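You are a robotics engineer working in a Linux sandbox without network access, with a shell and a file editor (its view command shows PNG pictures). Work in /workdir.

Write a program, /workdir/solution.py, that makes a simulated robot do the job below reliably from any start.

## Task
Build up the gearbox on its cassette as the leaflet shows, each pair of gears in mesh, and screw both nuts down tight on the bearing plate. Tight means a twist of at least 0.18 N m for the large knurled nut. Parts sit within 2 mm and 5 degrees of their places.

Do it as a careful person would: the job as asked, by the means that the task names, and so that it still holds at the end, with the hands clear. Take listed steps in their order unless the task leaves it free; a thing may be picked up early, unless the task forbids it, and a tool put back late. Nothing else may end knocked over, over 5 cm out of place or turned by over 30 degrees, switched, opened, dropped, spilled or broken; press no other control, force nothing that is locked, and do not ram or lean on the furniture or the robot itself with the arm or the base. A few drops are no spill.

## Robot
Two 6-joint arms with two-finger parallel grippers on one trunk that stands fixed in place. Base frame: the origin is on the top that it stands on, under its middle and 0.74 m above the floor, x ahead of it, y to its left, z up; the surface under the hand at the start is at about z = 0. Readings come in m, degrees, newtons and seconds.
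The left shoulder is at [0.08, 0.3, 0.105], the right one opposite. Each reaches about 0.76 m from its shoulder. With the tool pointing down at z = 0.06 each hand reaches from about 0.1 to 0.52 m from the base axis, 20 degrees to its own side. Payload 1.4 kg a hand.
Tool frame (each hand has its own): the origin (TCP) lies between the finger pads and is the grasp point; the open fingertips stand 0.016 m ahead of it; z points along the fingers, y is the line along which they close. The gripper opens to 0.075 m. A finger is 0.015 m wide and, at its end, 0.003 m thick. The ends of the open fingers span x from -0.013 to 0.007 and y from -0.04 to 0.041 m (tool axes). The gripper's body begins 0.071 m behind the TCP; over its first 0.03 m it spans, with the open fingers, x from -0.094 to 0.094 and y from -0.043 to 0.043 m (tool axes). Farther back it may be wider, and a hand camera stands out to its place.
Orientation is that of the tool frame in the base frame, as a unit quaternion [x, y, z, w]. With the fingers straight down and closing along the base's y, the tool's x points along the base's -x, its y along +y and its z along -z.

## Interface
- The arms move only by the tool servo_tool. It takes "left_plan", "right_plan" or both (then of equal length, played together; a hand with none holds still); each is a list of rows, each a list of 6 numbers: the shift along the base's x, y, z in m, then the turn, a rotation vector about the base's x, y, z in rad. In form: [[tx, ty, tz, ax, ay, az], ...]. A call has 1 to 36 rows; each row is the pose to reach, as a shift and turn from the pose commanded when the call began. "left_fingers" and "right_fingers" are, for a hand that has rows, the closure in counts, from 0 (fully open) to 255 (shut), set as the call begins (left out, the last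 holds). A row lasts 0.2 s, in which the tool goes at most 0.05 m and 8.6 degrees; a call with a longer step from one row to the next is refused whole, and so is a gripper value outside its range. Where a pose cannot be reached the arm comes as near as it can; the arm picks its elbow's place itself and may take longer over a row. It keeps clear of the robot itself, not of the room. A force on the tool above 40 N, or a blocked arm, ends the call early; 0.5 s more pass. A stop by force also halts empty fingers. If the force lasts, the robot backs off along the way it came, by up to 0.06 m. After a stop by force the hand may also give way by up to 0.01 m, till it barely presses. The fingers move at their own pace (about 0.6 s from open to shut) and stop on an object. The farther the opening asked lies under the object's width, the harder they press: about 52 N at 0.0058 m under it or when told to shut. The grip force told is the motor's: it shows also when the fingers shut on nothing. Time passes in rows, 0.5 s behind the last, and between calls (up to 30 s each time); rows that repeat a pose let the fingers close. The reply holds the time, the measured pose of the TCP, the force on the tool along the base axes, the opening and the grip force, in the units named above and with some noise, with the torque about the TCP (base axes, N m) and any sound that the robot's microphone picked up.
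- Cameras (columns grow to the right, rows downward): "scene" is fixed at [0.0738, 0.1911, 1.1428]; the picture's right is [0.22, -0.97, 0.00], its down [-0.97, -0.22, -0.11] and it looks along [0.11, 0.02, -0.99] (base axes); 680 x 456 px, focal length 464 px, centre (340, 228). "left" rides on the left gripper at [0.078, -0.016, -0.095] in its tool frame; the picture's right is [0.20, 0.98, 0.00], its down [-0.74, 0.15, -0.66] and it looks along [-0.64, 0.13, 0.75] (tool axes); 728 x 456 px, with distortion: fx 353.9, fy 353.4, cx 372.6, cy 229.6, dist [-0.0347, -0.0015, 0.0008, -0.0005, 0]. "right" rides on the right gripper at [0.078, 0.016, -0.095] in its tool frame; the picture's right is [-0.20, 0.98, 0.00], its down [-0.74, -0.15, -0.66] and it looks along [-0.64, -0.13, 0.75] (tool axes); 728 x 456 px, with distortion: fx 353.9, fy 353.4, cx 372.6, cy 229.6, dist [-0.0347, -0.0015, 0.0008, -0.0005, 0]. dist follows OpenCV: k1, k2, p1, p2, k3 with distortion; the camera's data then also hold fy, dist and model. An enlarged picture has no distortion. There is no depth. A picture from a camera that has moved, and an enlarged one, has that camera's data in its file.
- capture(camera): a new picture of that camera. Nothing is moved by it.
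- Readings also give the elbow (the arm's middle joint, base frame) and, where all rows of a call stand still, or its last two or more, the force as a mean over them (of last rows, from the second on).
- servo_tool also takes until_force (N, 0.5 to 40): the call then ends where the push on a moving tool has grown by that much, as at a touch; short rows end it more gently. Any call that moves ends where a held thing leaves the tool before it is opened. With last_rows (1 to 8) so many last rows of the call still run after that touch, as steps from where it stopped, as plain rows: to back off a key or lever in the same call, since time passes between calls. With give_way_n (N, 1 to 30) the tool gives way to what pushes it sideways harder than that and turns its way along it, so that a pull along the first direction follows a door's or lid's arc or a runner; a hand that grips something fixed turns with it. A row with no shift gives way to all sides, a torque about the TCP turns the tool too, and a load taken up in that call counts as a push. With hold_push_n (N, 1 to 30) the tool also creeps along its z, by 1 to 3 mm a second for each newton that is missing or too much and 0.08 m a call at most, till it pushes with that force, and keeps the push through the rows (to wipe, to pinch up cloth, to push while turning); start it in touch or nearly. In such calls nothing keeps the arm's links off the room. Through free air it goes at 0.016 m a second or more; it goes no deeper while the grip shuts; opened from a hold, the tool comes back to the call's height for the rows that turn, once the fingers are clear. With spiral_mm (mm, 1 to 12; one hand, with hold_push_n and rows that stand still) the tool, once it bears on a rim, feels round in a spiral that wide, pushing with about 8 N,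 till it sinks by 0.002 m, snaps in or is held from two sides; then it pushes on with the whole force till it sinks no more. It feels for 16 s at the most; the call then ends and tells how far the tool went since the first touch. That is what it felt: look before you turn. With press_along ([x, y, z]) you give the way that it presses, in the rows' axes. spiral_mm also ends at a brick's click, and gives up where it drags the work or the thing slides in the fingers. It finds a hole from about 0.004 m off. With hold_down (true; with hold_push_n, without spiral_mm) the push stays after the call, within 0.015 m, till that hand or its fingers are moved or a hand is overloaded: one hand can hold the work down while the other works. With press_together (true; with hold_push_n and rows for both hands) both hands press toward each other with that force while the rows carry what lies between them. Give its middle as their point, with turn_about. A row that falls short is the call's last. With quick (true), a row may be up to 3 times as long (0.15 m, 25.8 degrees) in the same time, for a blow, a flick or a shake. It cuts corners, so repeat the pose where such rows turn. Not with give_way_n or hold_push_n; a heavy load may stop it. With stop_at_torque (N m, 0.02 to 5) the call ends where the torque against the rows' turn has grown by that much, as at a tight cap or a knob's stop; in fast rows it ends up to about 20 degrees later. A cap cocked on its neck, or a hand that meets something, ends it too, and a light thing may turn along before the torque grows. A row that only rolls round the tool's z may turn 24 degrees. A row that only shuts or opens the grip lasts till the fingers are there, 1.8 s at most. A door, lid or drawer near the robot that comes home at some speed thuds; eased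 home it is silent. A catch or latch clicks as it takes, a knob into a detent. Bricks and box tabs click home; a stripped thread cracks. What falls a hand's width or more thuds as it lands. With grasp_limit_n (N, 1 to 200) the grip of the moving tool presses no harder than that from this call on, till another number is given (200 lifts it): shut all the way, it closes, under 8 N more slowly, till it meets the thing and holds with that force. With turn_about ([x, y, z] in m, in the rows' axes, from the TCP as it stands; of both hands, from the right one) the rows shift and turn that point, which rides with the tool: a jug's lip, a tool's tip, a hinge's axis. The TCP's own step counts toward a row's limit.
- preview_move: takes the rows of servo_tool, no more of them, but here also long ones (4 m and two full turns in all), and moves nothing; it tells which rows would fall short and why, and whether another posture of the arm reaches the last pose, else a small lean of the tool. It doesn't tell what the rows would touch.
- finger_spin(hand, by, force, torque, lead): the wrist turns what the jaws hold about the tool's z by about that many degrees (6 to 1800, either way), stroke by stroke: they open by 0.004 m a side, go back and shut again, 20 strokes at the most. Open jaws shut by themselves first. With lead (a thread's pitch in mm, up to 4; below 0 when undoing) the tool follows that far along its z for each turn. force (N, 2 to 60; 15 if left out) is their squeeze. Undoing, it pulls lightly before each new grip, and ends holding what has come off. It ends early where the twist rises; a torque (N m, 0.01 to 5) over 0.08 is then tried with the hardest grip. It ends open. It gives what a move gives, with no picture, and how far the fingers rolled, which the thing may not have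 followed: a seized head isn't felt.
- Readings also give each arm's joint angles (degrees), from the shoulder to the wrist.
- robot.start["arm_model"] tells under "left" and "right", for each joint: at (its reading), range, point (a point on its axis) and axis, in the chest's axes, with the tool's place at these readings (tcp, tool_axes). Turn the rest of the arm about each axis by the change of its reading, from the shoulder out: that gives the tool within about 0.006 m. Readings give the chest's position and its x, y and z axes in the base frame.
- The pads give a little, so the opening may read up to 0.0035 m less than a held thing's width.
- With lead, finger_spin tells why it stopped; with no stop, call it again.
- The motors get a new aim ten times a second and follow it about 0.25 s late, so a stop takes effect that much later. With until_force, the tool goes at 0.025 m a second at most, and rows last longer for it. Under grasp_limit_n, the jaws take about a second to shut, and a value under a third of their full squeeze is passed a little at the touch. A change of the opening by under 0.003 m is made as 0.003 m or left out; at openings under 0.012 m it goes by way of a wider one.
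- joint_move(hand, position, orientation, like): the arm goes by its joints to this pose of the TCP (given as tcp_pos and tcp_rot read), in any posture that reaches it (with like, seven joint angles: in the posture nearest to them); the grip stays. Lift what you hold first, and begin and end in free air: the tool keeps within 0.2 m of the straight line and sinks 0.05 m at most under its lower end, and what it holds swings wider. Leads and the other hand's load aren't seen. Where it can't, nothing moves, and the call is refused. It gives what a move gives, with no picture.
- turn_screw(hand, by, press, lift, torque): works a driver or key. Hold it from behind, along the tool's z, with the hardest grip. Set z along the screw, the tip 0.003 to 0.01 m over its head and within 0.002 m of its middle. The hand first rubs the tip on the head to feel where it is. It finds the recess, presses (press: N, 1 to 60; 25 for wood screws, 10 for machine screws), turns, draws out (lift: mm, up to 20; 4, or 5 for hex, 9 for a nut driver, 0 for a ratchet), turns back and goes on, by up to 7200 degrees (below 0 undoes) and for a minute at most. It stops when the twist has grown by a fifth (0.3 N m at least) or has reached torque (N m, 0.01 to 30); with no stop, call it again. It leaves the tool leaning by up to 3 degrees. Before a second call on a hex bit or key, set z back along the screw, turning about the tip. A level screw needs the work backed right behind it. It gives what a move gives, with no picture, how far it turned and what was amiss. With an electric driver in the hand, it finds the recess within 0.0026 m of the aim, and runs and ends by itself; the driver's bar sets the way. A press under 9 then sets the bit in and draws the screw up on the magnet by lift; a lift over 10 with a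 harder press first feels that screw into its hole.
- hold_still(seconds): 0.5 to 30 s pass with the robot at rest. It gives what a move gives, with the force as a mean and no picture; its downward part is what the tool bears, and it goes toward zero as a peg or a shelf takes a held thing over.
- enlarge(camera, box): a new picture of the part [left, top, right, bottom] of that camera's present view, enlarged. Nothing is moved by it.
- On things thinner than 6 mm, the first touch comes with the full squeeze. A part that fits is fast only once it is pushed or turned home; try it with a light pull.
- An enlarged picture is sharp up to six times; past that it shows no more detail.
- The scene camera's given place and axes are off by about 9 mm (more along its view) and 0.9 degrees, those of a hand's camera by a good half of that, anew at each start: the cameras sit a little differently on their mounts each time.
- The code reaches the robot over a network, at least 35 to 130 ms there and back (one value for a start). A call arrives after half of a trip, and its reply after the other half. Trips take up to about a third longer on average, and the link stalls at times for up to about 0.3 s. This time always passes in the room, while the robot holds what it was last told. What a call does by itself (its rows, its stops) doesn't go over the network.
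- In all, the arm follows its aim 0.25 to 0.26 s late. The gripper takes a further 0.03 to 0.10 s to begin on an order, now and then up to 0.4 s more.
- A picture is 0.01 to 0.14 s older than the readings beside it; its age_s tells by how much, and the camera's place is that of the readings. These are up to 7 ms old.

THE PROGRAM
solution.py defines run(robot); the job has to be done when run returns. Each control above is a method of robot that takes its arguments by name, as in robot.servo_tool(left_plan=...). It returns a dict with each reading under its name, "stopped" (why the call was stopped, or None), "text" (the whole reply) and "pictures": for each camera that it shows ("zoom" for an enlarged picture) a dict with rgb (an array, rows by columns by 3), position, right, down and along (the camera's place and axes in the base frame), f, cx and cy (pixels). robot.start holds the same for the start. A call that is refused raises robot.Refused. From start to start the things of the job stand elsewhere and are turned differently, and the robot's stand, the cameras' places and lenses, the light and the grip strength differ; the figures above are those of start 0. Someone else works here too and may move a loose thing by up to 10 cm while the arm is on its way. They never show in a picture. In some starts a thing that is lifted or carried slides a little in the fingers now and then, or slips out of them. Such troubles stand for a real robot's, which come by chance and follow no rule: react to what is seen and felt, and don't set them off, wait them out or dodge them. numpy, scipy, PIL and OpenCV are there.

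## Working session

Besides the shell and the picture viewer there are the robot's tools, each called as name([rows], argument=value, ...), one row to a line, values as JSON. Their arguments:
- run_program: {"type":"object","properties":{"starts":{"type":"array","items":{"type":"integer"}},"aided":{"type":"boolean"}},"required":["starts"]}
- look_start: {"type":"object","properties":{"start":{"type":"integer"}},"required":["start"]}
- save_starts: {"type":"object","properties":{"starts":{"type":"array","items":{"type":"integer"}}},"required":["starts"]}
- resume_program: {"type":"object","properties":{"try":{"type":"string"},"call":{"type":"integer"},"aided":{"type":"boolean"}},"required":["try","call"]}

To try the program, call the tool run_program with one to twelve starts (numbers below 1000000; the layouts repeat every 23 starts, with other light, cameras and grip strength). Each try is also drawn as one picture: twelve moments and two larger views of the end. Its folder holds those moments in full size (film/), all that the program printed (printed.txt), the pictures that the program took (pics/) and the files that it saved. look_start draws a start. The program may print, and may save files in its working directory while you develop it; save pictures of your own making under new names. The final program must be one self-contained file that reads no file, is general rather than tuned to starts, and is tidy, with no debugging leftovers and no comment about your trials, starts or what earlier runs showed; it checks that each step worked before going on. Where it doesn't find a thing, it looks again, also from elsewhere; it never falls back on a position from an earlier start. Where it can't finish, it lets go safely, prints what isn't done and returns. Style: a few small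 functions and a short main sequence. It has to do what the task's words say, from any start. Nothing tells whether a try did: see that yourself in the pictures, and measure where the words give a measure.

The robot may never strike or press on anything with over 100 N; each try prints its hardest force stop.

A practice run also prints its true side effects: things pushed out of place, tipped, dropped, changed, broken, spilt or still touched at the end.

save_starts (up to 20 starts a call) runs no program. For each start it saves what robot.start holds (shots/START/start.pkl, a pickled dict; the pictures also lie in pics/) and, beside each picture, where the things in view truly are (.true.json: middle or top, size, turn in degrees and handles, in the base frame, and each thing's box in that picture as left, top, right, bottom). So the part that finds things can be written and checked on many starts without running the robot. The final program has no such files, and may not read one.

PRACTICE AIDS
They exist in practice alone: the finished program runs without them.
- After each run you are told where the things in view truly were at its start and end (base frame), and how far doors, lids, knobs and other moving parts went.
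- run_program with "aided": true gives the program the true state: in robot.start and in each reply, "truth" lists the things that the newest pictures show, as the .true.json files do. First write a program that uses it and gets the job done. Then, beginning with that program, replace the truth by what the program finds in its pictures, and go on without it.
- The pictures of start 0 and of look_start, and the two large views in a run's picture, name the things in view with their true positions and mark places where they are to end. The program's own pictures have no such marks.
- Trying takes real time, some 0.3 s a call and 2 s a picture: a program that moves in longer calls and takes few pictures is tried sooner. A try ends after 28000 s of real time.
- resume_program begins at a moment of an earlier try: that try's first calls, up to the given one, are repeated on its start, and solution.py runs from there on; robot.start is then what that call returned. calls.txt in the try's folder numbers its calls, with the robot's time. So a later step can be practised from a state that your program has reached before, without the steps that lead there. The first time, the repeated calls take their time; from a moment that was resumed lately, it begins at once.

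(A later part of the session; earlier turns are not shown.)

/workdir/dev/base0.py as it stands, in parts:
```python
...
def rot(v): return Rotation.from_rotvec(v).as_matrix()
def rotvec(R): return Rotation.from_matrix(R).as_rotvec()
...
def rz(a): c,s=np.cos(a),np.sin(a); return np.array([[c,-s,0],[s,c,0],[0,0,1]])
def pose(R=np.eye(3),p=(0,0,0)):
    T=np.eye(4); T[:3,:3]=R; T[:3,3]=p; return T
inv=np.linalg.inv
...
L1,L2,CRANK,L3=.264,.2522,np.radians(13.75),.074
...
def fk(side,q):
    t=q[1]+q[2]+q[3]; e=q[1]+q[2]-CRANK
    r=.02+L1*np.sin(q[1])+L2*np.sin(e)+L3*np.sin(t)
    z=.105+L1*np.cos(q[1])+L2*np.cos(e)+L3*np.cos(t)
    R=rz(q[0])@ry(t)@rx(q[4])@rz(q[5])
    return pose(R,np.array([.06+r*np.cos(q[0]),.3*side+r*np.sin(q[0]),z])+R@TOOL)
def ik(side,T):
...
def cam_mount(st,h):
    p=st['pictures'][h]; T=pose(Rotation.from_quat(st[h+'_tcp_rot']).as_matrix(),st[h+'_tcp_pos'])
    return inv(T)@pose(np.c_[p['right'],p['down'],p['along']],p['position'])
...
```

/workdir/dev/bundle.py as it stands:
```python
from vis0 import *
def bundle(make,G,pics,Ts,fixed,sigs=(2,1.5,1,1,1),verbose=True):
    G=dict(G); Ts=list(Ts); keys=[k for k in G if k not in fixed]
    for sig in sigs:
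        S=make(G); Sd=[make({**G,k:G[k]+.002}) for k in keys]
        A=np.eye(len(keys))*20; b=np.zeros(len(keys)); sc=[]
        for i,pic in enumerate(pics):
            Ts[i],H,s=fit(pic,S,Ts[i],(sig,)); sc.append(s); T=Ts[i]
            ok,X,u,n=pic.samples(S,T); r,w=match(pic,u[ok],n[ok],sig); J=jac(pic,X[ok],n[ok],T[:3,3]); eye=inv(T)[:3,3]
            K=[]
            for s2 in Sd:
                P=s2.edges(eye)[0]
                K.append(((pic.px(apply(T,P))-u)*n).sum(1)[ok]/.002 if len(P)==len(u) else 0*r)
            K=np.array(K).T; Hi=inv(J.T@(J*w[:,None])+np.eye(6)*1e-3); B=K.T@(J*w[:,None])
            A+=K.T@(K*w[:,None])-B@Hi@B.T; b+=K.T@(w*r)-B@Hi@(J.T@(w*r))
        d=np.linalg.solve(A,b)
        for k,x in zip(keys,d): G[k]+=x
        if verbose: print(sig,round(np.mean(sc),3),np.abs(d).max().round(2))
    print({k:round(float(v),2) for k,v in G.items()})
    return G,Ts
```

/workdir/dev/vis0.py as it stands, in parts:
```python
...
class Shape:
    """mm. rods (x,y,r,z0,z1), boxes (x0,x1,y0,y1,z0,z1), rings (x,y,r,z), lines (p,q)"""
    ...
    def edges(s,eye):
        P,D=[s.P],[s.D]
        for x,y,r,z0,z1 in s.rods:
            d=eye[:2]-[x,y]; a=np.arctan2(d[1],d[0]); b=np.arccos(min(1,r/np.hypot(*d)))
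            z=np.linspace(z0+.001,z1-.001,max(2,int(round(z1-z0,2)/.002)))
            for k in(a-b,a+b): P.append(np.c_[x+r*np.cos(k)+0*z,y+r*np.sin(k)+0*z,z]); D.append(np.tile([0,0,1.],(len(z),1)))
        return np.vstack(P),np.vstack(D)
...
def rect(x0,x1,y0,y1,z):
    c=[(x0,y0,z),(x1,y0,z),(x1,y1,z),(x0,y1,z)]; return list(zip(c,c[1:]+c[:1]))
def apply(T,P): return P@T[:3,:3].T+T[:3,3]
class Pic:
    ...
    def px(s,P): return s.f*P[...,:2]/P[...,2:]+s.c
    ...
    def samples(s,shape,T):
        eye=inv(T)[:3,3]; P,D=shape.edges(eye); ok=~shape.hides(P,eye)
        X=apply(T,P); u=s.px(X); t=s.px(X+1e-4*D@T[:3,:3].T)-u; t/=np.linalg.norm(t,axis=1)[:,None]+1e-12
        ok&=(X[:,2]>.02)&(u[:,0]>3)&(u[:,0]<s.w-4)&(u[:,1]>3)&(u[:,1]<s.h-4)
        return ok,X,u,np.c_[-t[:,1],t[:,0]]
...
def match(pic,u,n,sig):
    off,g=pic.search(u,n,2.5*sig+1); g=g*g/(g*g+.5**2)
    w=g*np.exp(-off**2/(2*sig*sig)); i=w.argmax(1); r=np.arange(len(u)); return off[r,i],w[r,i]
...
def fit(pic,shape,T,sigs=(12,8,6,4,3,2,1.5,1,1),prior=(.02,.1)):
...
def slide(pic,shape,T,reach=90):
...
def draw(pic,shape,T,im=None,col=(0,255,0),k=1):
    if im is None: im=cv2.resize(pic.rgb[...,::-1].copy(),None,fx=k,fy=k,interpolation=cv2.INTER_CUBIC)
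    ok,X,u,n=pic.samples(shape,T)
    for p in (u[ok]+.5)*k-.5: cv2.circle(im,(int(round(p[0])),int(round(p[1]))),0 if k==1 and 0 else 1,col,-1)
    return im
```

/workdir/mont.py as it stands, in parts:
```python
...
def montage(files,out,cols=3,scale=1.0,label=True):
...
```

```bash
cd /workdir/dev; cat > vis1.py <<'E'
from vis0 import *
import sys; sys.path.append('..'); from mont import montage
np.set_printoptions(precision=2,suppress=True,linewidth=170)
def delta(A,B): return np.r_[A[:3,3]-B[:3,3],rotvec(A[:3,:3]@B[:3,:3].T)]
def nudge(W,d): return pose(rot(d[3:])@W[:3,:3],W[:3,3]+d[:3])
def wjac(pic,X,n,W):
    G=(np.c_[n,-(n*X[:,:2]).sum(1)/X[:,2]]*(pic.f/X[:,2])[:,None])@pic.C[:3,:3].T
    return np.c_[G,np.cross(apply(pic.C,X)-W[:3,3],G)]
def wfit(pic,shape,W,sd,sigs=(12,8,6,4,3,2,1.5,1,1),W0=None):
    W0=W if W0 is None else W0; P=np.diag(1/np.array(sd,float)**2)
    for sig in sigs:
        for it in range(2):
            ok,X,u,n=pic.samples(shape,inv(pic.C)@W); X,u,n=X[ok],u[ok],n[ok]
            r,w=match(pic,u,n,sig); J=wjac(pic,X,n,W); k=w/(10*sig*sig); H=J.T@(J*k[:,None])
            W=nudge(W,np.linalg.solve(H+P,J.T@(k*r)-P@delta(W,W0)))
    return W,H,w.mean()
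def wslide(pic,shape,W,reach=90):
    V=pic.C@slide(pic,shape,inv(pic.C)@W,reach); e=pic.C[:3,3]; d=V[:3,3]-e
    return pose(W[:3,:3],e+d*(W[2,3]-e[2])/d[2])
def wbundle(make,G,pics,Ws,sd,fixed=(),sigs=(4,3,3,2,2,2,1.5,1.5,1,1,1),W0=None):
    G=dict(G); Ws=list(Ws); W0=W0 or list(Ws); keys=[k for k in G if k not in fixed]; P=np.diag(1/np.array(sd,float)**2)
    for sig in sigs:
        S=make(G); Sd=[make({**G,k:G[k]+.002}) for k in keys]
        A=np.eye(len(keys))*1; b=np.zeros(len(keys)); sc=[]
        for i,pic in enumerate(pics):
            Ws[i],H,s=wfit(pic,S,Ws[i],sd,(sig,),W0[i]); sc.append(s); T=inv(pic.C)@Ws[i]
            ok,X,u,n=pic.samples(S,T); r,w=match(pic,u[ok],n[ok],sig); w=w/(10*sig*sig); J=wjac(pic,X[ok],n[ok],Ws[i]); eye=inv(T)[:3,3]
            K=[]
            for s2 in Sd:
                Q=s2.edges(eye)[0]
                K.append(((pic.px(apply(T,Q))-u)*n).sum(1)[ok]/.002 if len(Q)==len(u) else 0*r)
            K=np.array(K).T; Hi=inv(J.T@(J*w[:,None])+P); B=K.T@(J*w[:,None])
            A+=K.T@(K*w[:,None])-B@Hi@B.T; b+=K.T@(w*r)-B@Hi@(J.T@(w*r)-P@delta(Ws[i],W0[i]))
        d=np.linalg.solve(A,b)
        for k,x in zip(keys,d): G[k]+=x
    print(np.round(sc,2),{k:round(float(v),2) for k,v in G.items()}); print(np.array([np.r_[W[:3,3]*1e3,np.degrees(W[:2,2])] for W in Ws]))
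    return G,Ws
def jacz(side,q,pt):
    z=(fk(side,q)@pt)[2]; return np.array([((fk(side,q+1e-5*e)@pt)[2]-z)/1e-5 for e in np.eye(6)])
def torque(q):
    e=q[1]+q[2]-CRANK
    t=jacz(1,q,[-.04,0,-.11,1])*1.3
    a=-L1*np.sin(q[1]); b=-L2*np.sin(e)
    t[1]+=a*(1.5*.5+1.0+.4)+b*(.5+.4); t[2]+=b*(.5+.4)
    return -9.8*t
r_=np.radians
M7=np.array([[.20294,-.73823,-.6433,.0775],[.97919,.15231,.13411,-.01619],[-.00102,-.65713,.75378,-.09281],[0,0,0,1]])
M7[:3,:3]=Rotation.from_matrix(M7[:3,:3]).as_matrix()
def tool7(q): return pose(rot(r_([-.09,-1.02,0])),[0,0,-.00354])@fk(1,q+r_([-.2,-.08,-2.15,2.17,-2.01,.91])+r_([0,.1,.43,.07,.36,.39])*torque(q))
MC7=M7@pose(rot(r_([-.17,-.2,-.3])),[.0052,-.00239,.00694])
def cal7(l):
    p=Pic(l['pic']); p.C=tool7(ik(1,p.C@inv(M7)))@MC7; return p
E
cat > m8.py <<'E'
from vis1 import *
L=pickle.load(open('../runs/012_start7/log.pkl','rb'))
def get(tag): return [cal7(l) for l in L if l['tag']==tag]
def show(pics,S,Ws,k=1): return [draw(p,S,inv(p.C)@W,k=k) for p,W in zip(pics,Ws)]
SD=[.02,.02,.0007,.003,.003,1e-5]
def go(tag,make,G,xyz,yaw=0,fixed=(),sd=SD):
    pics=get(tag); S=make(G); Ws=[wslide(p,S,pose(rz(np.radians(yaw)),xyz),100) for p in pics]
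    Ws=[wfit(p,S,W,sd,(12,8,6,4))[0] for p,W in zip(pics,Ws)]
    G,Ws=wbundle(make,G,pics,Ws,sd,fixed,W0=[pose(rz(np.arctan2(W[1,0],W[0,0])),[*W[:2,3],xyz[2]]) for W in Ws]); return show(pics,make(G),Ws)
def bearing(g): return Shape(rods=[(0,0,g['R'],0,9.5)],rings=[(0,0,g['R'],.5),(0,0,g['R'],9.5),(0,0,g['a'],10),(0,0,g['b'],10),(0,0,g['c'],10)],step=.7)
def gear(g): return Shape(rods=[(0,0,g['R'],g['d'],18.5)],rings=[(0,0,g['root'],g['d']),(0,0,g['R'],g['d']),(0,0,g['R'],18.5),(0,0,g['b'],19)],step=.7)
def inshaft(g): return Shape(rods=[(0,0,g['w'],g['w0'],g['w1']),(0,0,g['r'],g['w1'],g['sh']),(0,0,g['j'],g['sh'],g['c'])],rings=[(0,0,g['w'],g['w0']),(0,0,g['w'],g['w1']),(0,0,g['r'],g['w1']),(0,0,g['r'],g['sh']),(0,0,g['j'],g['sh2']),(0,0,g['t'],109)],step=.7)
def outshaft(g): return Shape(rods=[(0,0,g['w'],19,g['w1']),(0,0,g['r'],g['w1'],g['sh']),(0,0,g['j'],g['sh'],g['c'])],rings=[(0,0,g['w'],g['w1']),(0,0,g['r'],g['w1']),(0,0,g['r'],g['sh']),(0,0,g['j'],g['sh2']),(0,0,g['t'],109)],step=.7)
def nut(g): return Shape(rods=[(0,0,g['R'],2,15),(0,0,13,0,g['f'])],rings=[(0,0,g['R'],15),(0,0,g['b'],15),(0,0,13,0)],step=.7)
def plate(g): return Shape(boxes=[(g['x0'],g['x1'],-g['y'],g['y'],0,12)],rings=[(x,0,r,12) for x in(-23,23) for r in(g['b0'],g['b1'])]+[(g['p0'],0,g['h'],12),(g['p1'],0,g['h'],12)],lines=rect(g['x0'],g['x1'],-g['y'],g['y'],12)+[((x,-20,12),(x,20,12)) for x in(g['g0'],g['g1'])],step=.7)
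if __name__=='__main__':
  ims=go('bearing',bearing,dict(R=16,a=13.5,b=8.5,c=6),[.213,.077,0])
  ims+=go('white',gear,dict(R=14,root=30.5,d=10,b=8.3),[.193,.166,0])[:2]
  ims+=go('yellowin',gear,dict(R=13,root=14.5,d=10,b=8.3),[.406,.164,0])[1:3]
  ims+=go('bluein',gear,dict(R=13,root=21.5,d=10,b=8.3),[.254,.491,0])[:1]
  ims+=go('inshaft',inshaft,dict(w=11,w0=29,w1=39,r=8,sh=96,sh2=97,j=6,c=107,t=4),[.269,.276,0])[:3]
  ims+=go('outshaft',outshaft,dict(w=11,w1=20,r=8,sh=96,sh2=97,j=6,c=107,t=4),[.419,.247,0.005])[:3]
  montage(ims,'../view/a.png',3,.9)
  ims=go('nut',nut,dict(R=12,b=4,f=2),[.436,.091,0])
  ims+=go('plate',plate,dict(x0=-80,x1=88,y=20,b0=6.2,b1=9,p0=-66,p1=74,h=4.4,g0=42,g1=54),[.214+.004,-.015,0],171,sd=SD[:5]+[.1])
  montage(ims,'../view/b.png',3,.9)
E
python3 m8.py
```

```text
[0.69] {'R': 15.92, 'a': 13.27, 'b': 8.5, 'c': 5.89}
[[204.28  80.34   0.41  -0.02   0.08]]
[0.8  0.8  0.84 0.8 ] {'R': 14.18, 'root': 30.5, 'd': 8.9, 'b': 8.94}
[[183.3  170.18  -1.59  -0.03   0.02]
 [183.59 169.1   -1.3   -0.01   0.01]
 [183.9  170.28  -1.51  -0.02   0.  ]
 [183.1  169.2   -1.59  -0.05   0.01]]
[0.56 0.61 0.69 0.67] {'R': 12.61, 'root': 14.5, 'd': 10.23, 'b': 7.95}
[[395.7  167.87  -0.02   0.01  -0.  ]
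 [396.55 170.07  -0.04   0.    -0.01]
 [395.69 168.56  -0.51  -0.    -0.03]
 [396.37 168.    -0.22  -0.01   0.03]]
[0.76 0.78 0.87] {'R': 12.65, 'root': 21.2, 'd': 9.22, 'b': 7.97}
[[242.19 495.18   0.39  -0.04  -0.04]
 [242.84 494.08   0.18  -0.03  -0.04]
 [242.58 494.06  -0.51   0.    -0.02]]
[0.77 0.74 0.72 0.73 0.73] {'w': 11.16, 'w0': 31.11, 'w1': 40.48, 'r': 7.31, 'sh': 96.32, 'sh2': 97.76, 'j': 5.92, 'c': 107.0, 't': 4.4}
[[258.73 280.22  -0.13  -0.07  -0.04]
 [259.12 280.01  -0.02  -0.05  -0.09]
 [259.03 281.24   0.34  -0.02  -0.09]
 [259.26 280.07  -0.17  -0.12  -0.09]
 [258.51 279.97  -0.09  -0.02  -0.1 ]]
[0.72 0.68 0.68 0.57] {'w': 10.67, 'w1': 22.11, 'r': 8.29, 'sh': 96.46, 'sh2': 97.78, 'j': 5.71, 'c': 107.0, 't': 4.33}
[[407.   251.39   4.73  -0.02  -0.18]
 [407.86 251.89   4.93   0.02  -0.03]
 [406.56 251.86   4.93  -0.02  -0.03]
 [409.14 252.93   5.31   0.    -0.05]]
[0.65 0.64] {'R': 11.73, 'b': 4.52, 'f': 2.0}
[[426.35  96.9   -0.45  -0.05  -0.02]
 [425.42  94.82  -0.33  -0.03  -0.05]]
[0.93 0.93 0.91] {'x0': -79.64, 'x1': 87.69, 'y': 19.89, 'b0': 6.11, 'b1': 9.36, 'p0': -65.72, 'p1': 73.75, 'h': 4.3, 'g0': 43.94, 'g1': 55.84}
[[207.83 -12.68  -0.68   0.03  -0.  ]
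 [209.91 -11.44  -0.18  -0.01  -0.  ]
 [207.78 -12.4   -0.15   0.03  -0.02]]
```

View /workdir/view/a.png

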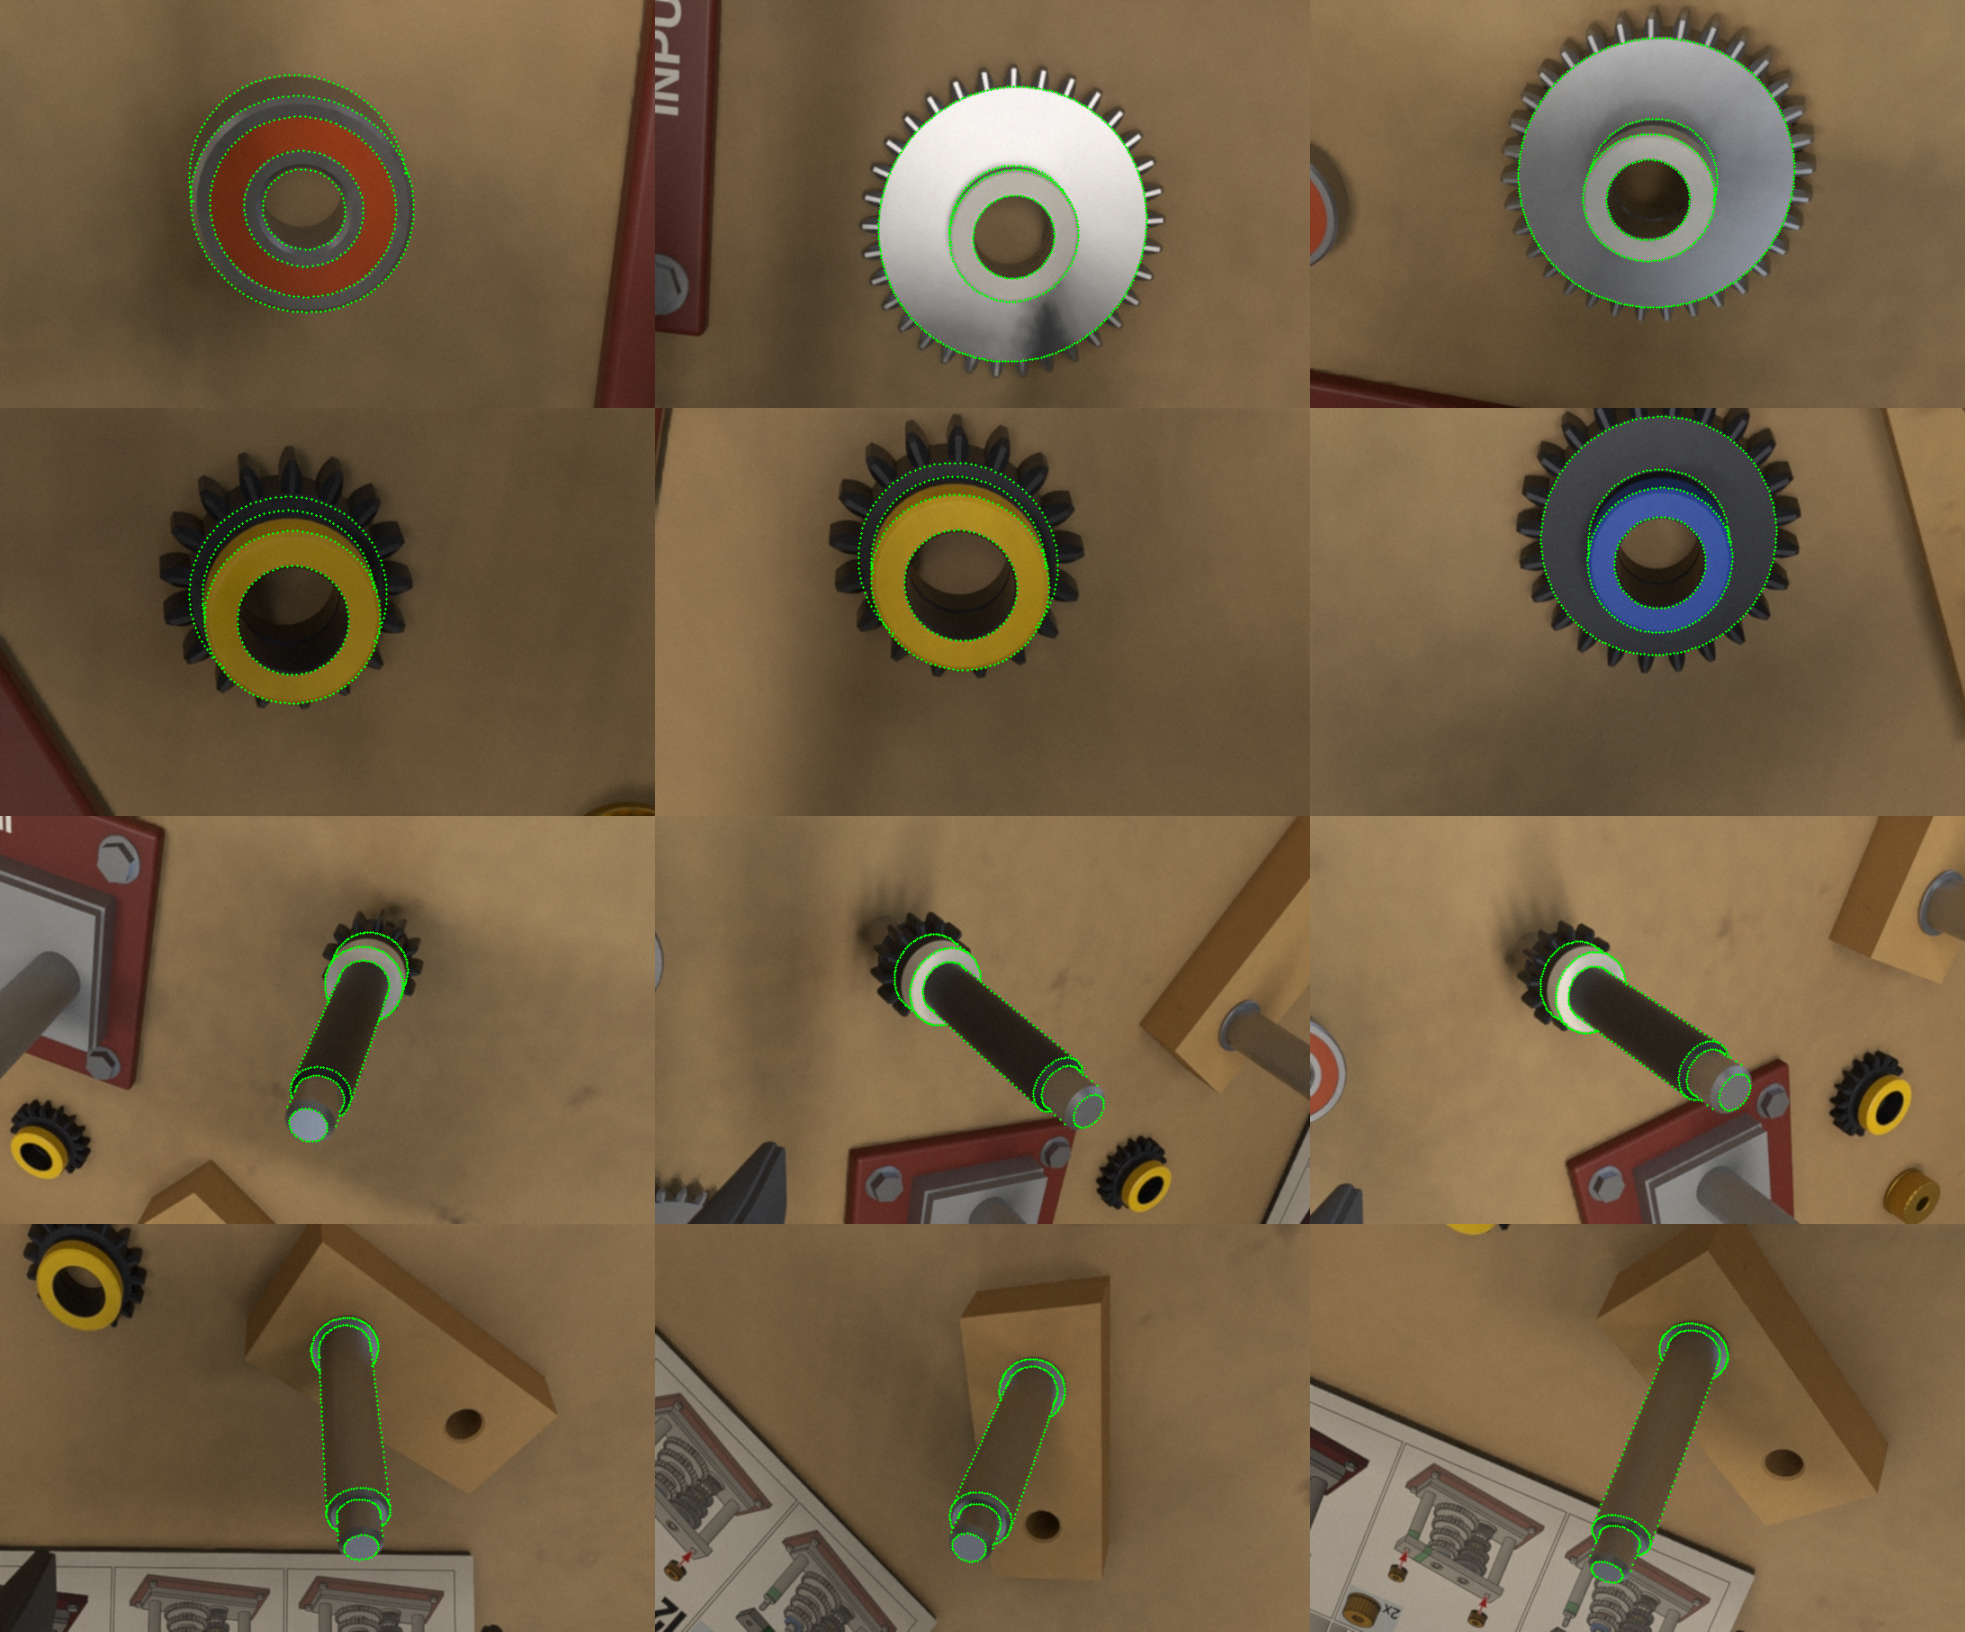

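```bash
cd /workdir/dev; python3 -c "
import pickle,sys,cv2,numpy as np
sys.path.append('..'); from mont import montage
L=pickle.load(open('../runs/012_start7/log.pkl','rb'))
g=lambda im:(255*(im/255.)**.7).astype(np.uint8)
montage([g(L[i]['pic']['rgb'][...,::-1]) for i in (27,31,35,33)],'../view/a.png',2,1.3)
"
```

```text
(no output)
```

View /workdir/view/a.png

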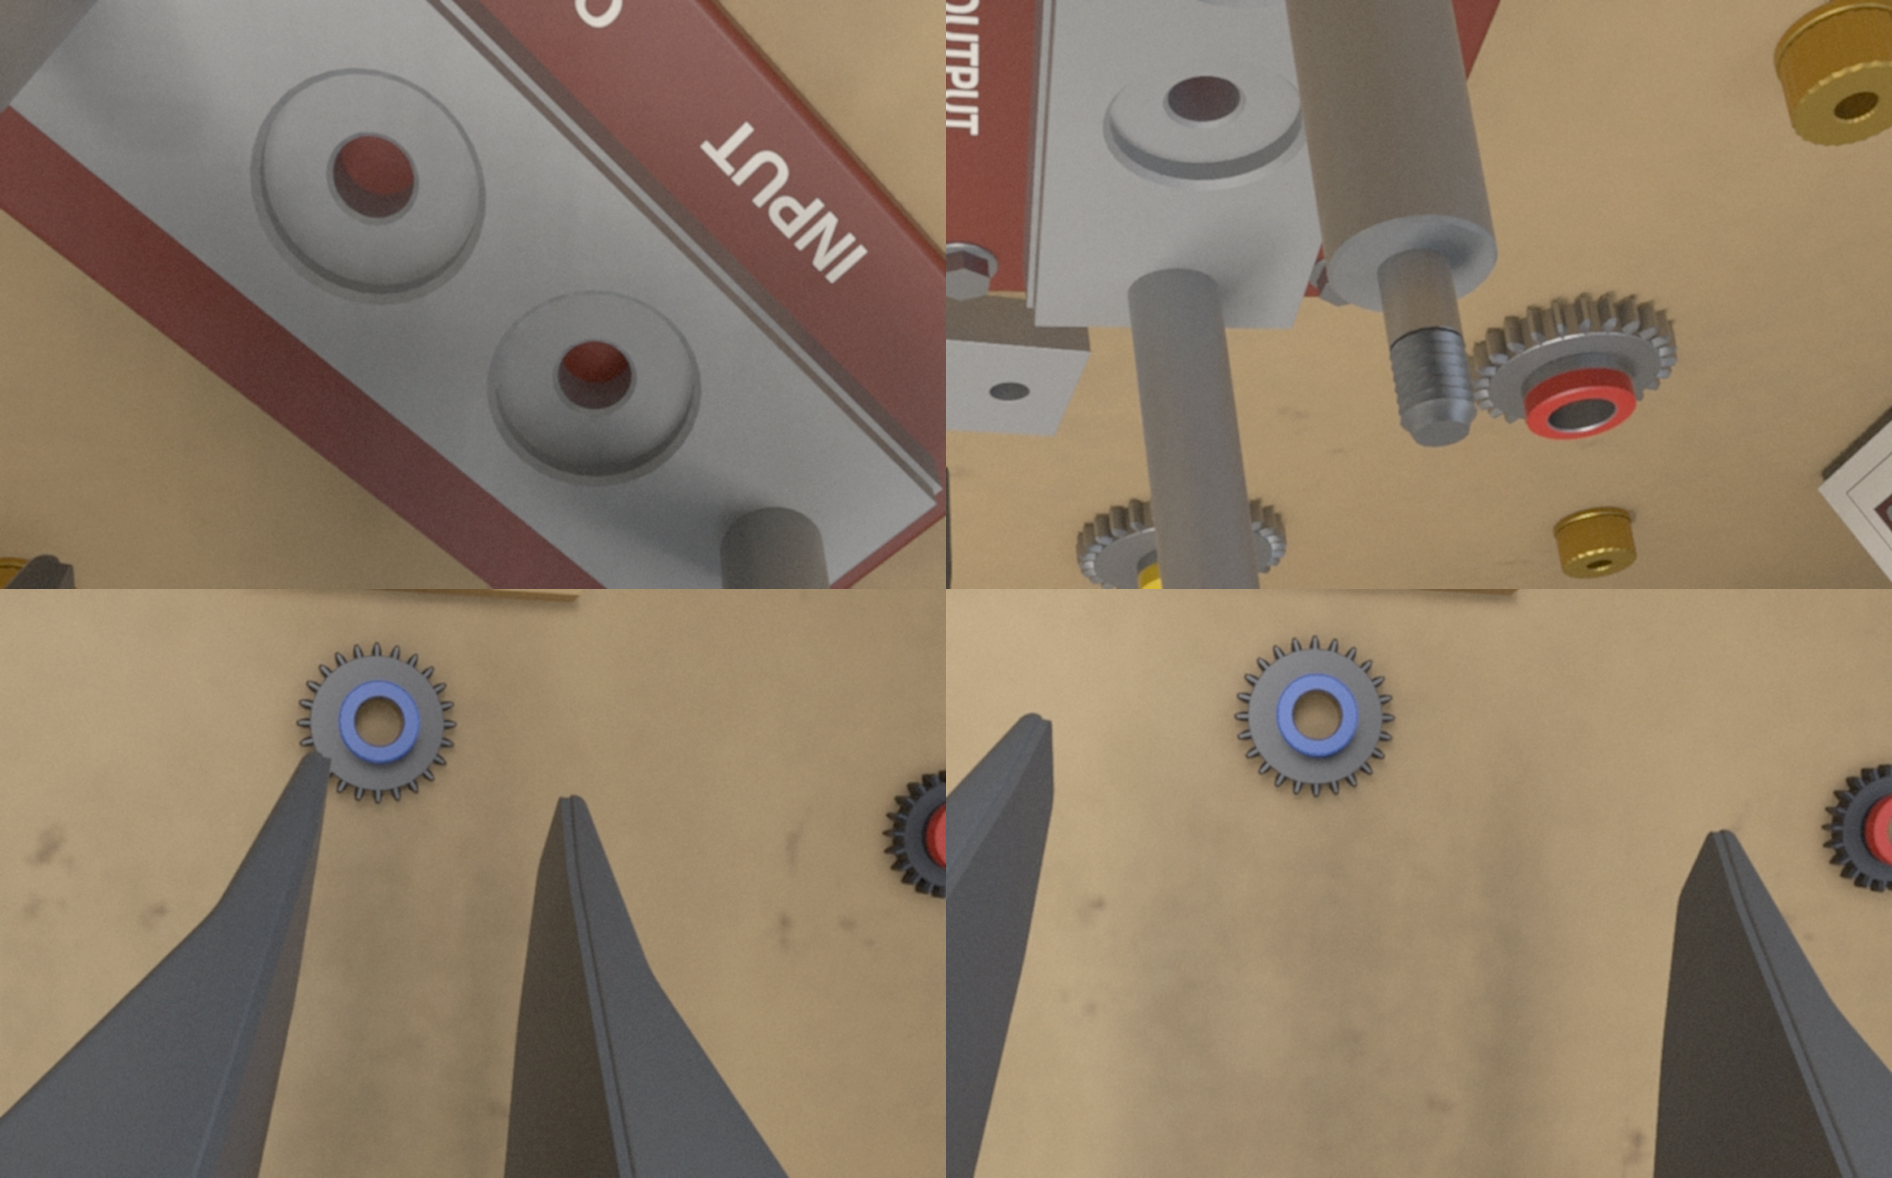

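```bash
cd /workdir/dev; cat > m9.py <<'E'
from vis1 import *
ims=[]
for s in range(12):
    st=pickle.load(open(f'../shots/{s}/start.pkl','rb'))
    for h in('left',):
        p=st['pictures'][h]; M=cam_mount(st,h)
        print(s,h,M[:3,3]*1e3,np.degrees(rotvec(M7[:3,:3].T@M[:3,:3])),p['f'],p['cx'],p['cy'],p.get('dist'),st[h+'_grip_width'])
        ims.append(p['rgb'][150:300,220:520,::-1].copy())
montage(ims,'../view/a.png',4,1.5)
E
python3 m9.py
cat > m10.py <<'E'
from vis1 import *
from bundle import bundle
G=dict(bx0=-91.5,bx1=99.5,by=49.5,bz=7.5,x0=-79,x1=87,y=26,z=22,pr=9,sh=105,sr=3.9,top=125.5,tr=2.9,seat=17.2,hole=6.3,fz=17.5,g0=90,wr=7.2,wx0=-80,wx1=88,wy=39,lx0=-80,lx1=88,ly=27,lz=18,wall=16.1,wz=8.5)
def cassette(g):
    globals().update(g); p0,p1=-66,74
    return Shape(rods=[(p,0,pr,z,sh) for p in(p0,p1)]+[(p,0,sr,sh,top-1.5) for p in(p0,p1)],boxes=[(bx0,bx1,-by,by,0,bz),(x0,x1,-y,y,fz+3,z-.01) if 0 else (lx0,lx1,-ly,ly,bz,10)],
      rings=[(p,0,pr,sh) for p in(p0,p1)]+[(p,0,pr,z) for p in(p0,p1)]+[(p,0,tr,top) for p in(p0,p1)]+[(a,0,seat,z) for a in(-23,23)]+[(a,0,hole,fz) for a in(-23,23)]+[(a,b,wr,wz) for a in(wx0,wx1) for b in(-wy,wy)],
      lines=rect(bx0,bx1,-by,by,0)+rect(x0,x1,-y,y,z)+rect(lx0,lx1,-ly,ly,bz))
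if __name__=='__main__':
  L=pickle.load(open('../runs/009_start7/log.pkl','rb')); _,I,Ts=pickle.load(open('Ts2.pkl','rb')); pics=[Pic(L[i]['pic']) for i in I]
  L=pickle.load(open('../runs/012_start7/log.pkl','rb')); S=cassette(G)
  for l in L[26:33]:
    p=cal7(l); T=inv(p.C)@pose(rz(np.radians(-89.7)),[.3031,.1123,0]); T,H,sc=fit(p,S,T); print(round(sc,2),(p.C@T)[:3,3]*1e3); pics.append(p); Ts.append(T)
  G,Ts=bundle(cassette,G,pics,Ts,('lz',),sigs=(3,2,2,1.5,1.5,1.5,1,1,1,1,1,1),verbose=False)
  S=cassette(G); montage([draw(pics[i],S,Ts[i],k=1.3) for i in(15,27,-6,-2)],'../view/b.png',2)
E
python3 m10.py
```

```text
0 left [ 78.83 -16.4  -93.47] [-0.02 -0.05 -0.09] 353.9 372.6 229.6 [-0.03 -0.    0.   -0.    0.  ] 0.0749
1 left [ 78.62 -15.2  -93.38] [ 0.17  0.08 -0.04] 353.9 372.6 229.6 [-0.03 -0.    0.   -0.    0.  ] 0.0749
2 left [ 77.64 -15.3  -93.95] [-0.13 -0.09 -0.04] 353.9 372.6 229.6 [-0.03 -0.    0.   -0.    0.  ] 0.0749
3 left [ 77.62 -17.39 -93.15] [ 0.05 -0.08 -0.03] 353.9 372.6 229.6 [-0.03 -0.    0.   -0.    0.  ] 0.075
4 left [ 76.82 -16.9  -93.55] [ 0.07 -0.01  0.05] 353.9 372.6 229.6 [-0.03 -0.    0.   -0.    0.  ] 0.075
5 left [ 78.35 -15.76 -93.56] [ 0.16 -0.12 -0.04] 353.9 372.6 229.6 [-0.03 -0.    0.   -0.    0.  ] 0.075
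6 left [ 76.52 -16.45 -92.96] [ 0.21 -0.13 -0.08] 353.9 372.6 229.6 [-0.03 -0.    0.   -0.    0.  ] 0.0751
7 left [ 77.08 -16.66 -92.93] [-0.   -0.03  0.  ] 353.9 372.6 229.6 [-0.03 -0.    0.   -0.    0.  ] 0.0749
8 left [ 77.23 -17.23 -92.95] [-0.06 -0.02  0.09] 353.9 372.6 229.6 [-0.03 -0.    0.   -0.    0.  ] 0.075
9 left [ 77.27 -16.95 -92.79] [ 0.05 -0.15 -0.03] 353.9 372.6 229.6 [-0.03 -0.    0.   -0.    0.  ] 0.075
10 left [ 78.61 -16.15 -93.59] [ 0.09 -0.03 -0.05] 353.9 372.6 229.6 [-0.03 -0.    0.   -0.    0.  ] 0.075
11 left [ 77.37 -15.38 -93.38] [-0.01 -0.03  0.  ] 353.9 372.6 229.6 [-0.03 -0.    0.   -0.    0.  ] 0.0749
0.53 [302.36 115.02   4.58]
0.72 [301.92 111.69   1.32]
0.79 [302.75 112.68   0.83]
0.52 [305.49 112.73  -5.4 ]
0.58 [303.04 112.68   0.64]
0.6 [302.93 112.4    0.03]
0.56 [302.85 112.61   1.55]
{'bx0': -91.97, 'bx1': 99.99, 'by': 49.95, 'bz': 6.56, 'x0': -78.98, 'x1': 87.03, 'y': 26.04, 'z': 21.11, 'pr': 8.89, 'sh': 104.56, 'sr': 3.85, 'top': 124.13, 'tr': 2.87, 'seat': 17.23, 'hole': 6.07, 'fz': 15.36, 'g0': 90.0, 'wr': 7.23, 'wx0': -80.05, 'wx1': 88.06, 'wy': 39.06, 'lx0': -80.32, 'lx1': 88.27, 'ly': 27.19, 'lz': 18.0, 'wall': 16.1, 'wz': 7.13}
```

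View /workdir/view/a.png

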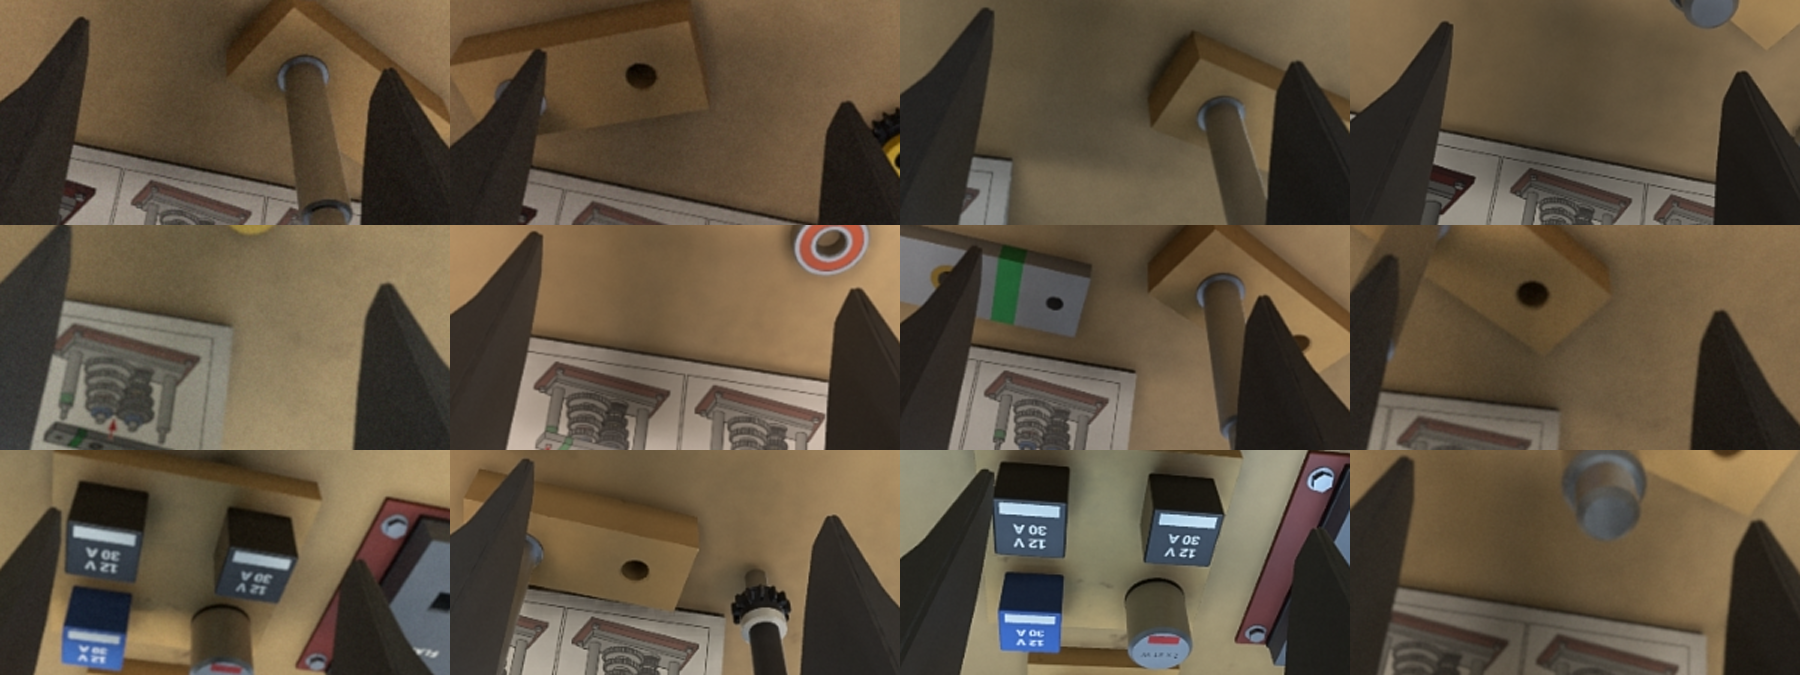

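View /workdir/view/b.png

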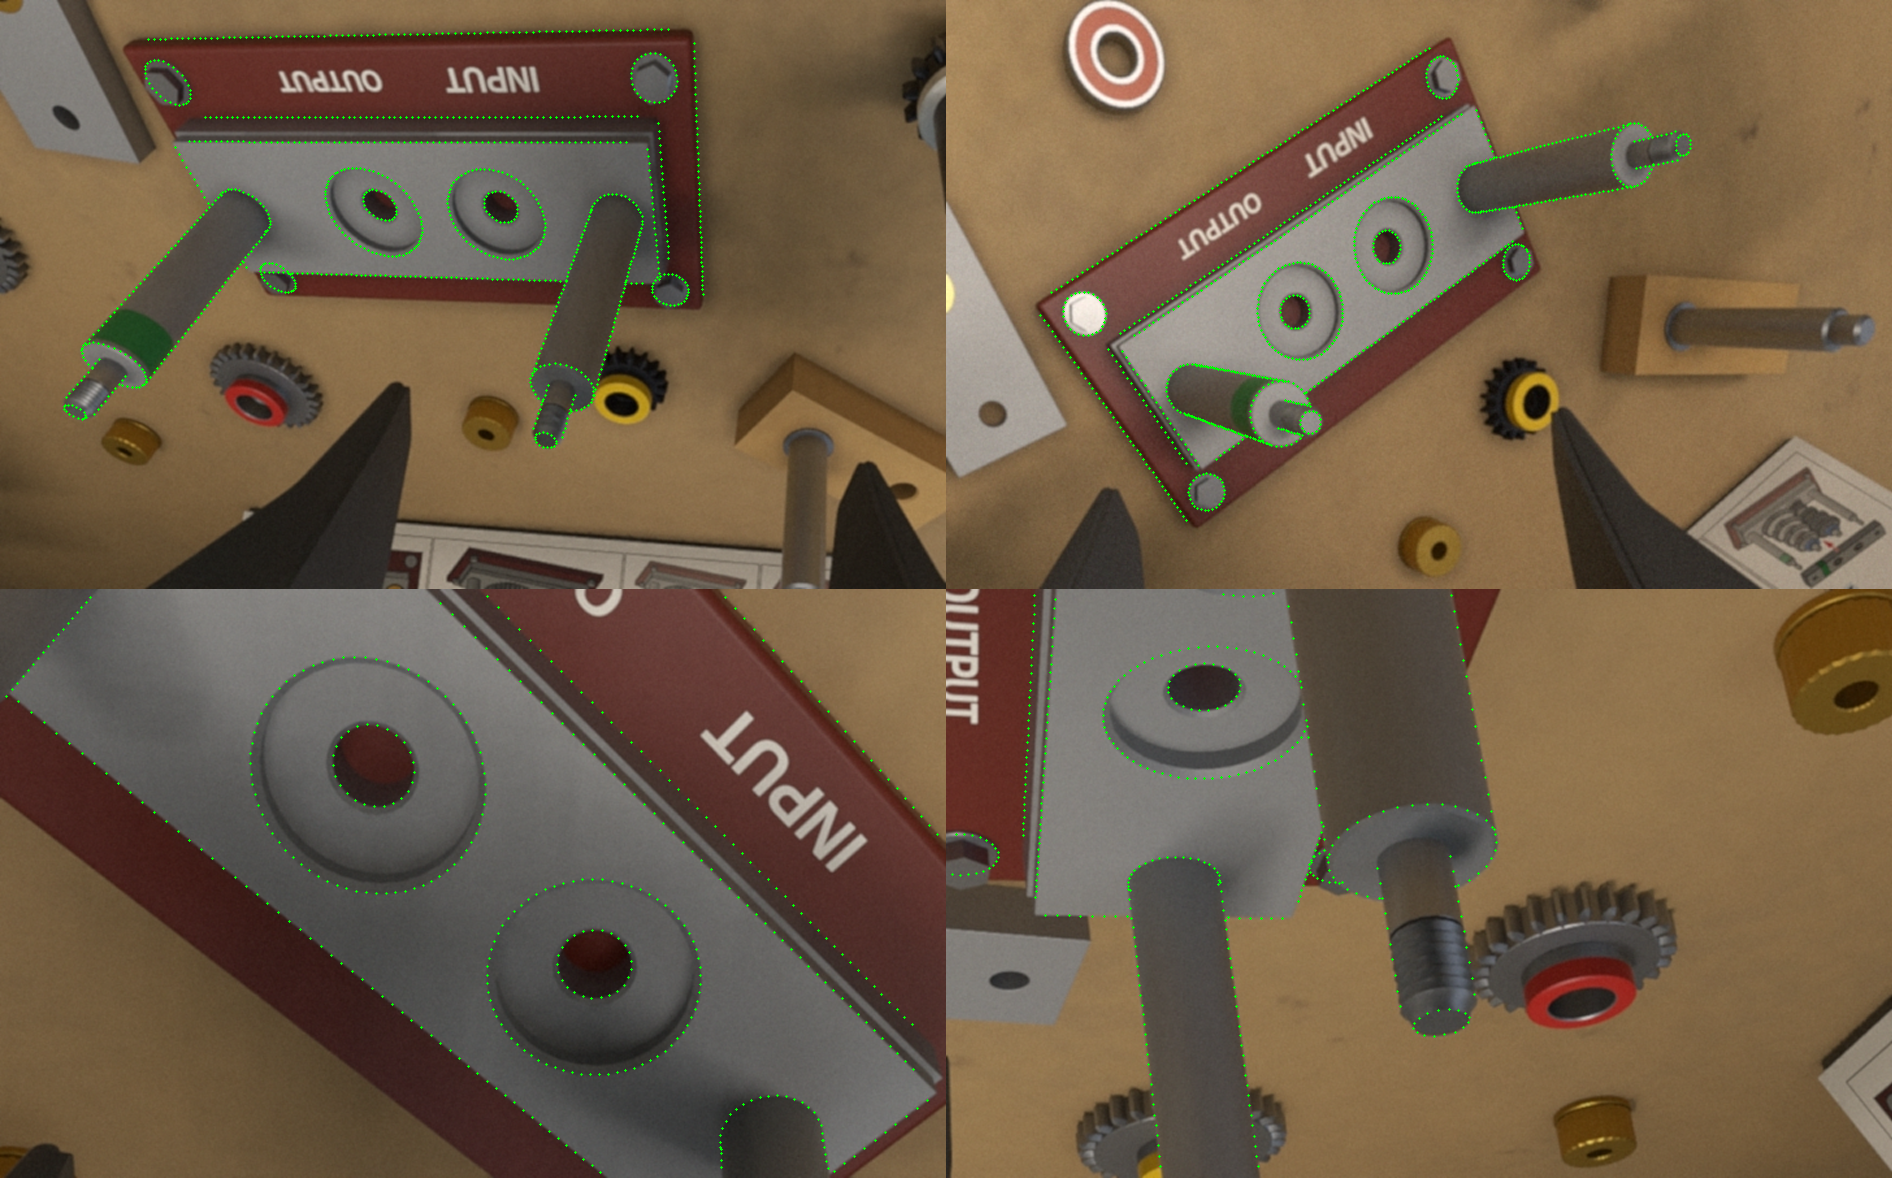

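```bash
cd /workdir/dev; cat > m11.py <<'E'
from vis1 import *
from scipy.optimize import least_squares
L=pickle.load(open('../runs/012_start7/log.pkl','rb'))[33:]
print([l['width'] for l in L])
# hand-picked corner pixels (in 1.3x montage) for openings 167 and 0
pics=[Pic(l['pic']) for l in L]; Tc=inv(MC7)
def tri(obs):
    def f(p): return np.concatenate([pics[i].px(apply(Tc,np.array([p[0],s*(p[1]+L[i]['width']*500),p[2]])/1e3))-np.array(u)/1.3 for i,s,u in obs])
    r=least_squares(f,[0,0,10]); print(r.x,r.fun); return r.x
A=tri([(2,-1,(330,758-589)),(2,1,(560,797-589)),(0,-1,(1052-946,720-589)),(0,1,(1711-946,832-589))])
B=tri([(2,-1,(325,835-589)),(2,1,(540,868-589)),(0,-1,(1054-946,795-589)),(0,1,(1680-946,900-589))])
D=tri([(2,-1,(308,755-589)),(2,1,(582,798-589)),(0,-1,(1028-946,715-589)),(0,1,(1732-946,832-589))])
E=tri([(2,-1,(217,907-589)),(2,1,(653,972-589)),(0,1,(1835-946,1003-589))])
E
python3 m11.py
```

```text
[0.0749, 0.04, 0.0259, 0.0131, 0.0]
[ 4.89  0.41 16.87] [ 0.87 -0.23  2.02  0.9   0.76 -1.14 -0.88  1.03]
[-4.3  -0.12 14.98] [-0.2  -1.85 -0.3   0.15  0.54  1.38  0.54  0.4 ]
[ 5.2   2.87 16.72] [ 0.98 -2.09  1.62  1.83  1.04 -1.73 -0.94  2.69]
[  5.29   8.04 -10.09] [ 0.63 -2.63  0.55 -0.59 -0.77  3.54]
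```

```bash
cd /workdir/dev; cat > m12.py <<'E'
from vis1 import *
from scipy.optimize import least_squares
def undist(p):
    K=np.array([[p['f'],0,p['cx']],[0,p['fy'],p['cy']],[0,0,1]]); K2=K.copy(); K2[1,1]=p['f']
    return Pic({**p,'rgb':cv2.undistort(p['rgb'],K,np.array(p['dist']),None,K2)})
def fingers(g,w):
    pts=[(g['xc'],0,-20),(g['xb'],0,g['zb']),(g['xa'],0,16),(g['xa'],g['yd'],16),(g['xe'],g['ye'],g['ze']),(g['xf'],g['yf'],-30)]
    return Shape(lines=[((a[0],s*(a[1]+w*500),a[2]),(b[0],s*(b[1]+w*500),b[2])) for s in(1,-1) for a,b in zip(pts,pts[1:])],step=.5)
G=dict(xc=-41,xb=-5,zb=16,xa=5,yd=3,xe=5.3,ye=8,ze=-10,xf=5.5,yf=19)
if __name__=='__main__':
  L=pickle.load(open('../runs/012_start7/log.pkl','rb'))[33:]
  pics=[Pic(l['pic']) for l in L[:3]]; ws=[l['width'] for l in L[:3]]; T0=inv(MC7); keys=[k for k in G if k not in('xa','zb')]
  def proj(x,i):
    g={**G,**dict(zip(keys,x[6:]))}; S=fingers(g,ws[i]); T=T0@pose(rot(x[3:6]/100),x[:3]/1e3); return S,T
  x=np.r_[np.zeros(6),[G[k] for k in keys]]
  for sig in(12,8,6,4,3,2,2,1.5,1.5):
    obs=[]
    for i,p in enumerate(pics):
        S,T=proj(x,i); ok,X,u,n=p.samples(S,T); r,w=match(p,u[ok],n[ok],sig); obs.append((ok,u[ok]+r[:,None]*n[ok],n[ok],w))
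    def f(x):
        o=[]
        for i,(ok,u,n,w) in enumerate(obs):
            S,T=proj(x,i); o.append(((pics[i].px(apply(T,S.P[ok]))-u)*n).sum(1)*np.sqrt(w)/3)
        return np.r_[np.concatenate(o),x[:3]/2,x[3:6]/.3]
    try: r=least_squares(f,x); x=r.x
    except Exception as e: print(e)
  print(x[:6],dict(zip(keys,x[6:].round(2))),np.std(r.fun)*3)
  montage([draw(p,*proj(x,i),k=1.3) for i,p in enumerate(pics)],'../view/a.png',2)
E
python3 m12.py
```

```text
boolean index did not match indexed array along axis 0; size of axis is 268 but size of corresponding boolean axis is 294
boolean index did not match indexed array along axis 0; size of axis is 268 but size of corresponding boolean axis is 294
boolean index did not match indexed array along axis 0; size of axis is 268 but size of corresponding boolean axis is 294
boolean index did not match indexed array along axis 0; size of axis is 268 but size of corresponding boolean axis is 294
boolean index did not match indexed array along axis 0; size of axis is 268 but size of corresponding boolean axis is 294
boolean index did not match indexed array along axis 0; size of axis is 268 but size of corresponding boolean axis is 294
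boolean index did not match indexed array along axis 0; size of axis is 268 but size of corresponding boolean axis is 294Traceback (most recent call last):
  File "/workdir/dev/m12.py", line 27, in <module>
    print(x[:6],dict(zip(keys,x[6:].round(2))),np.std(r.fun)*3)
                                                      ^^^^^
AttributeError: 'numpy.ndarray' object has no attribute 'fun'
```

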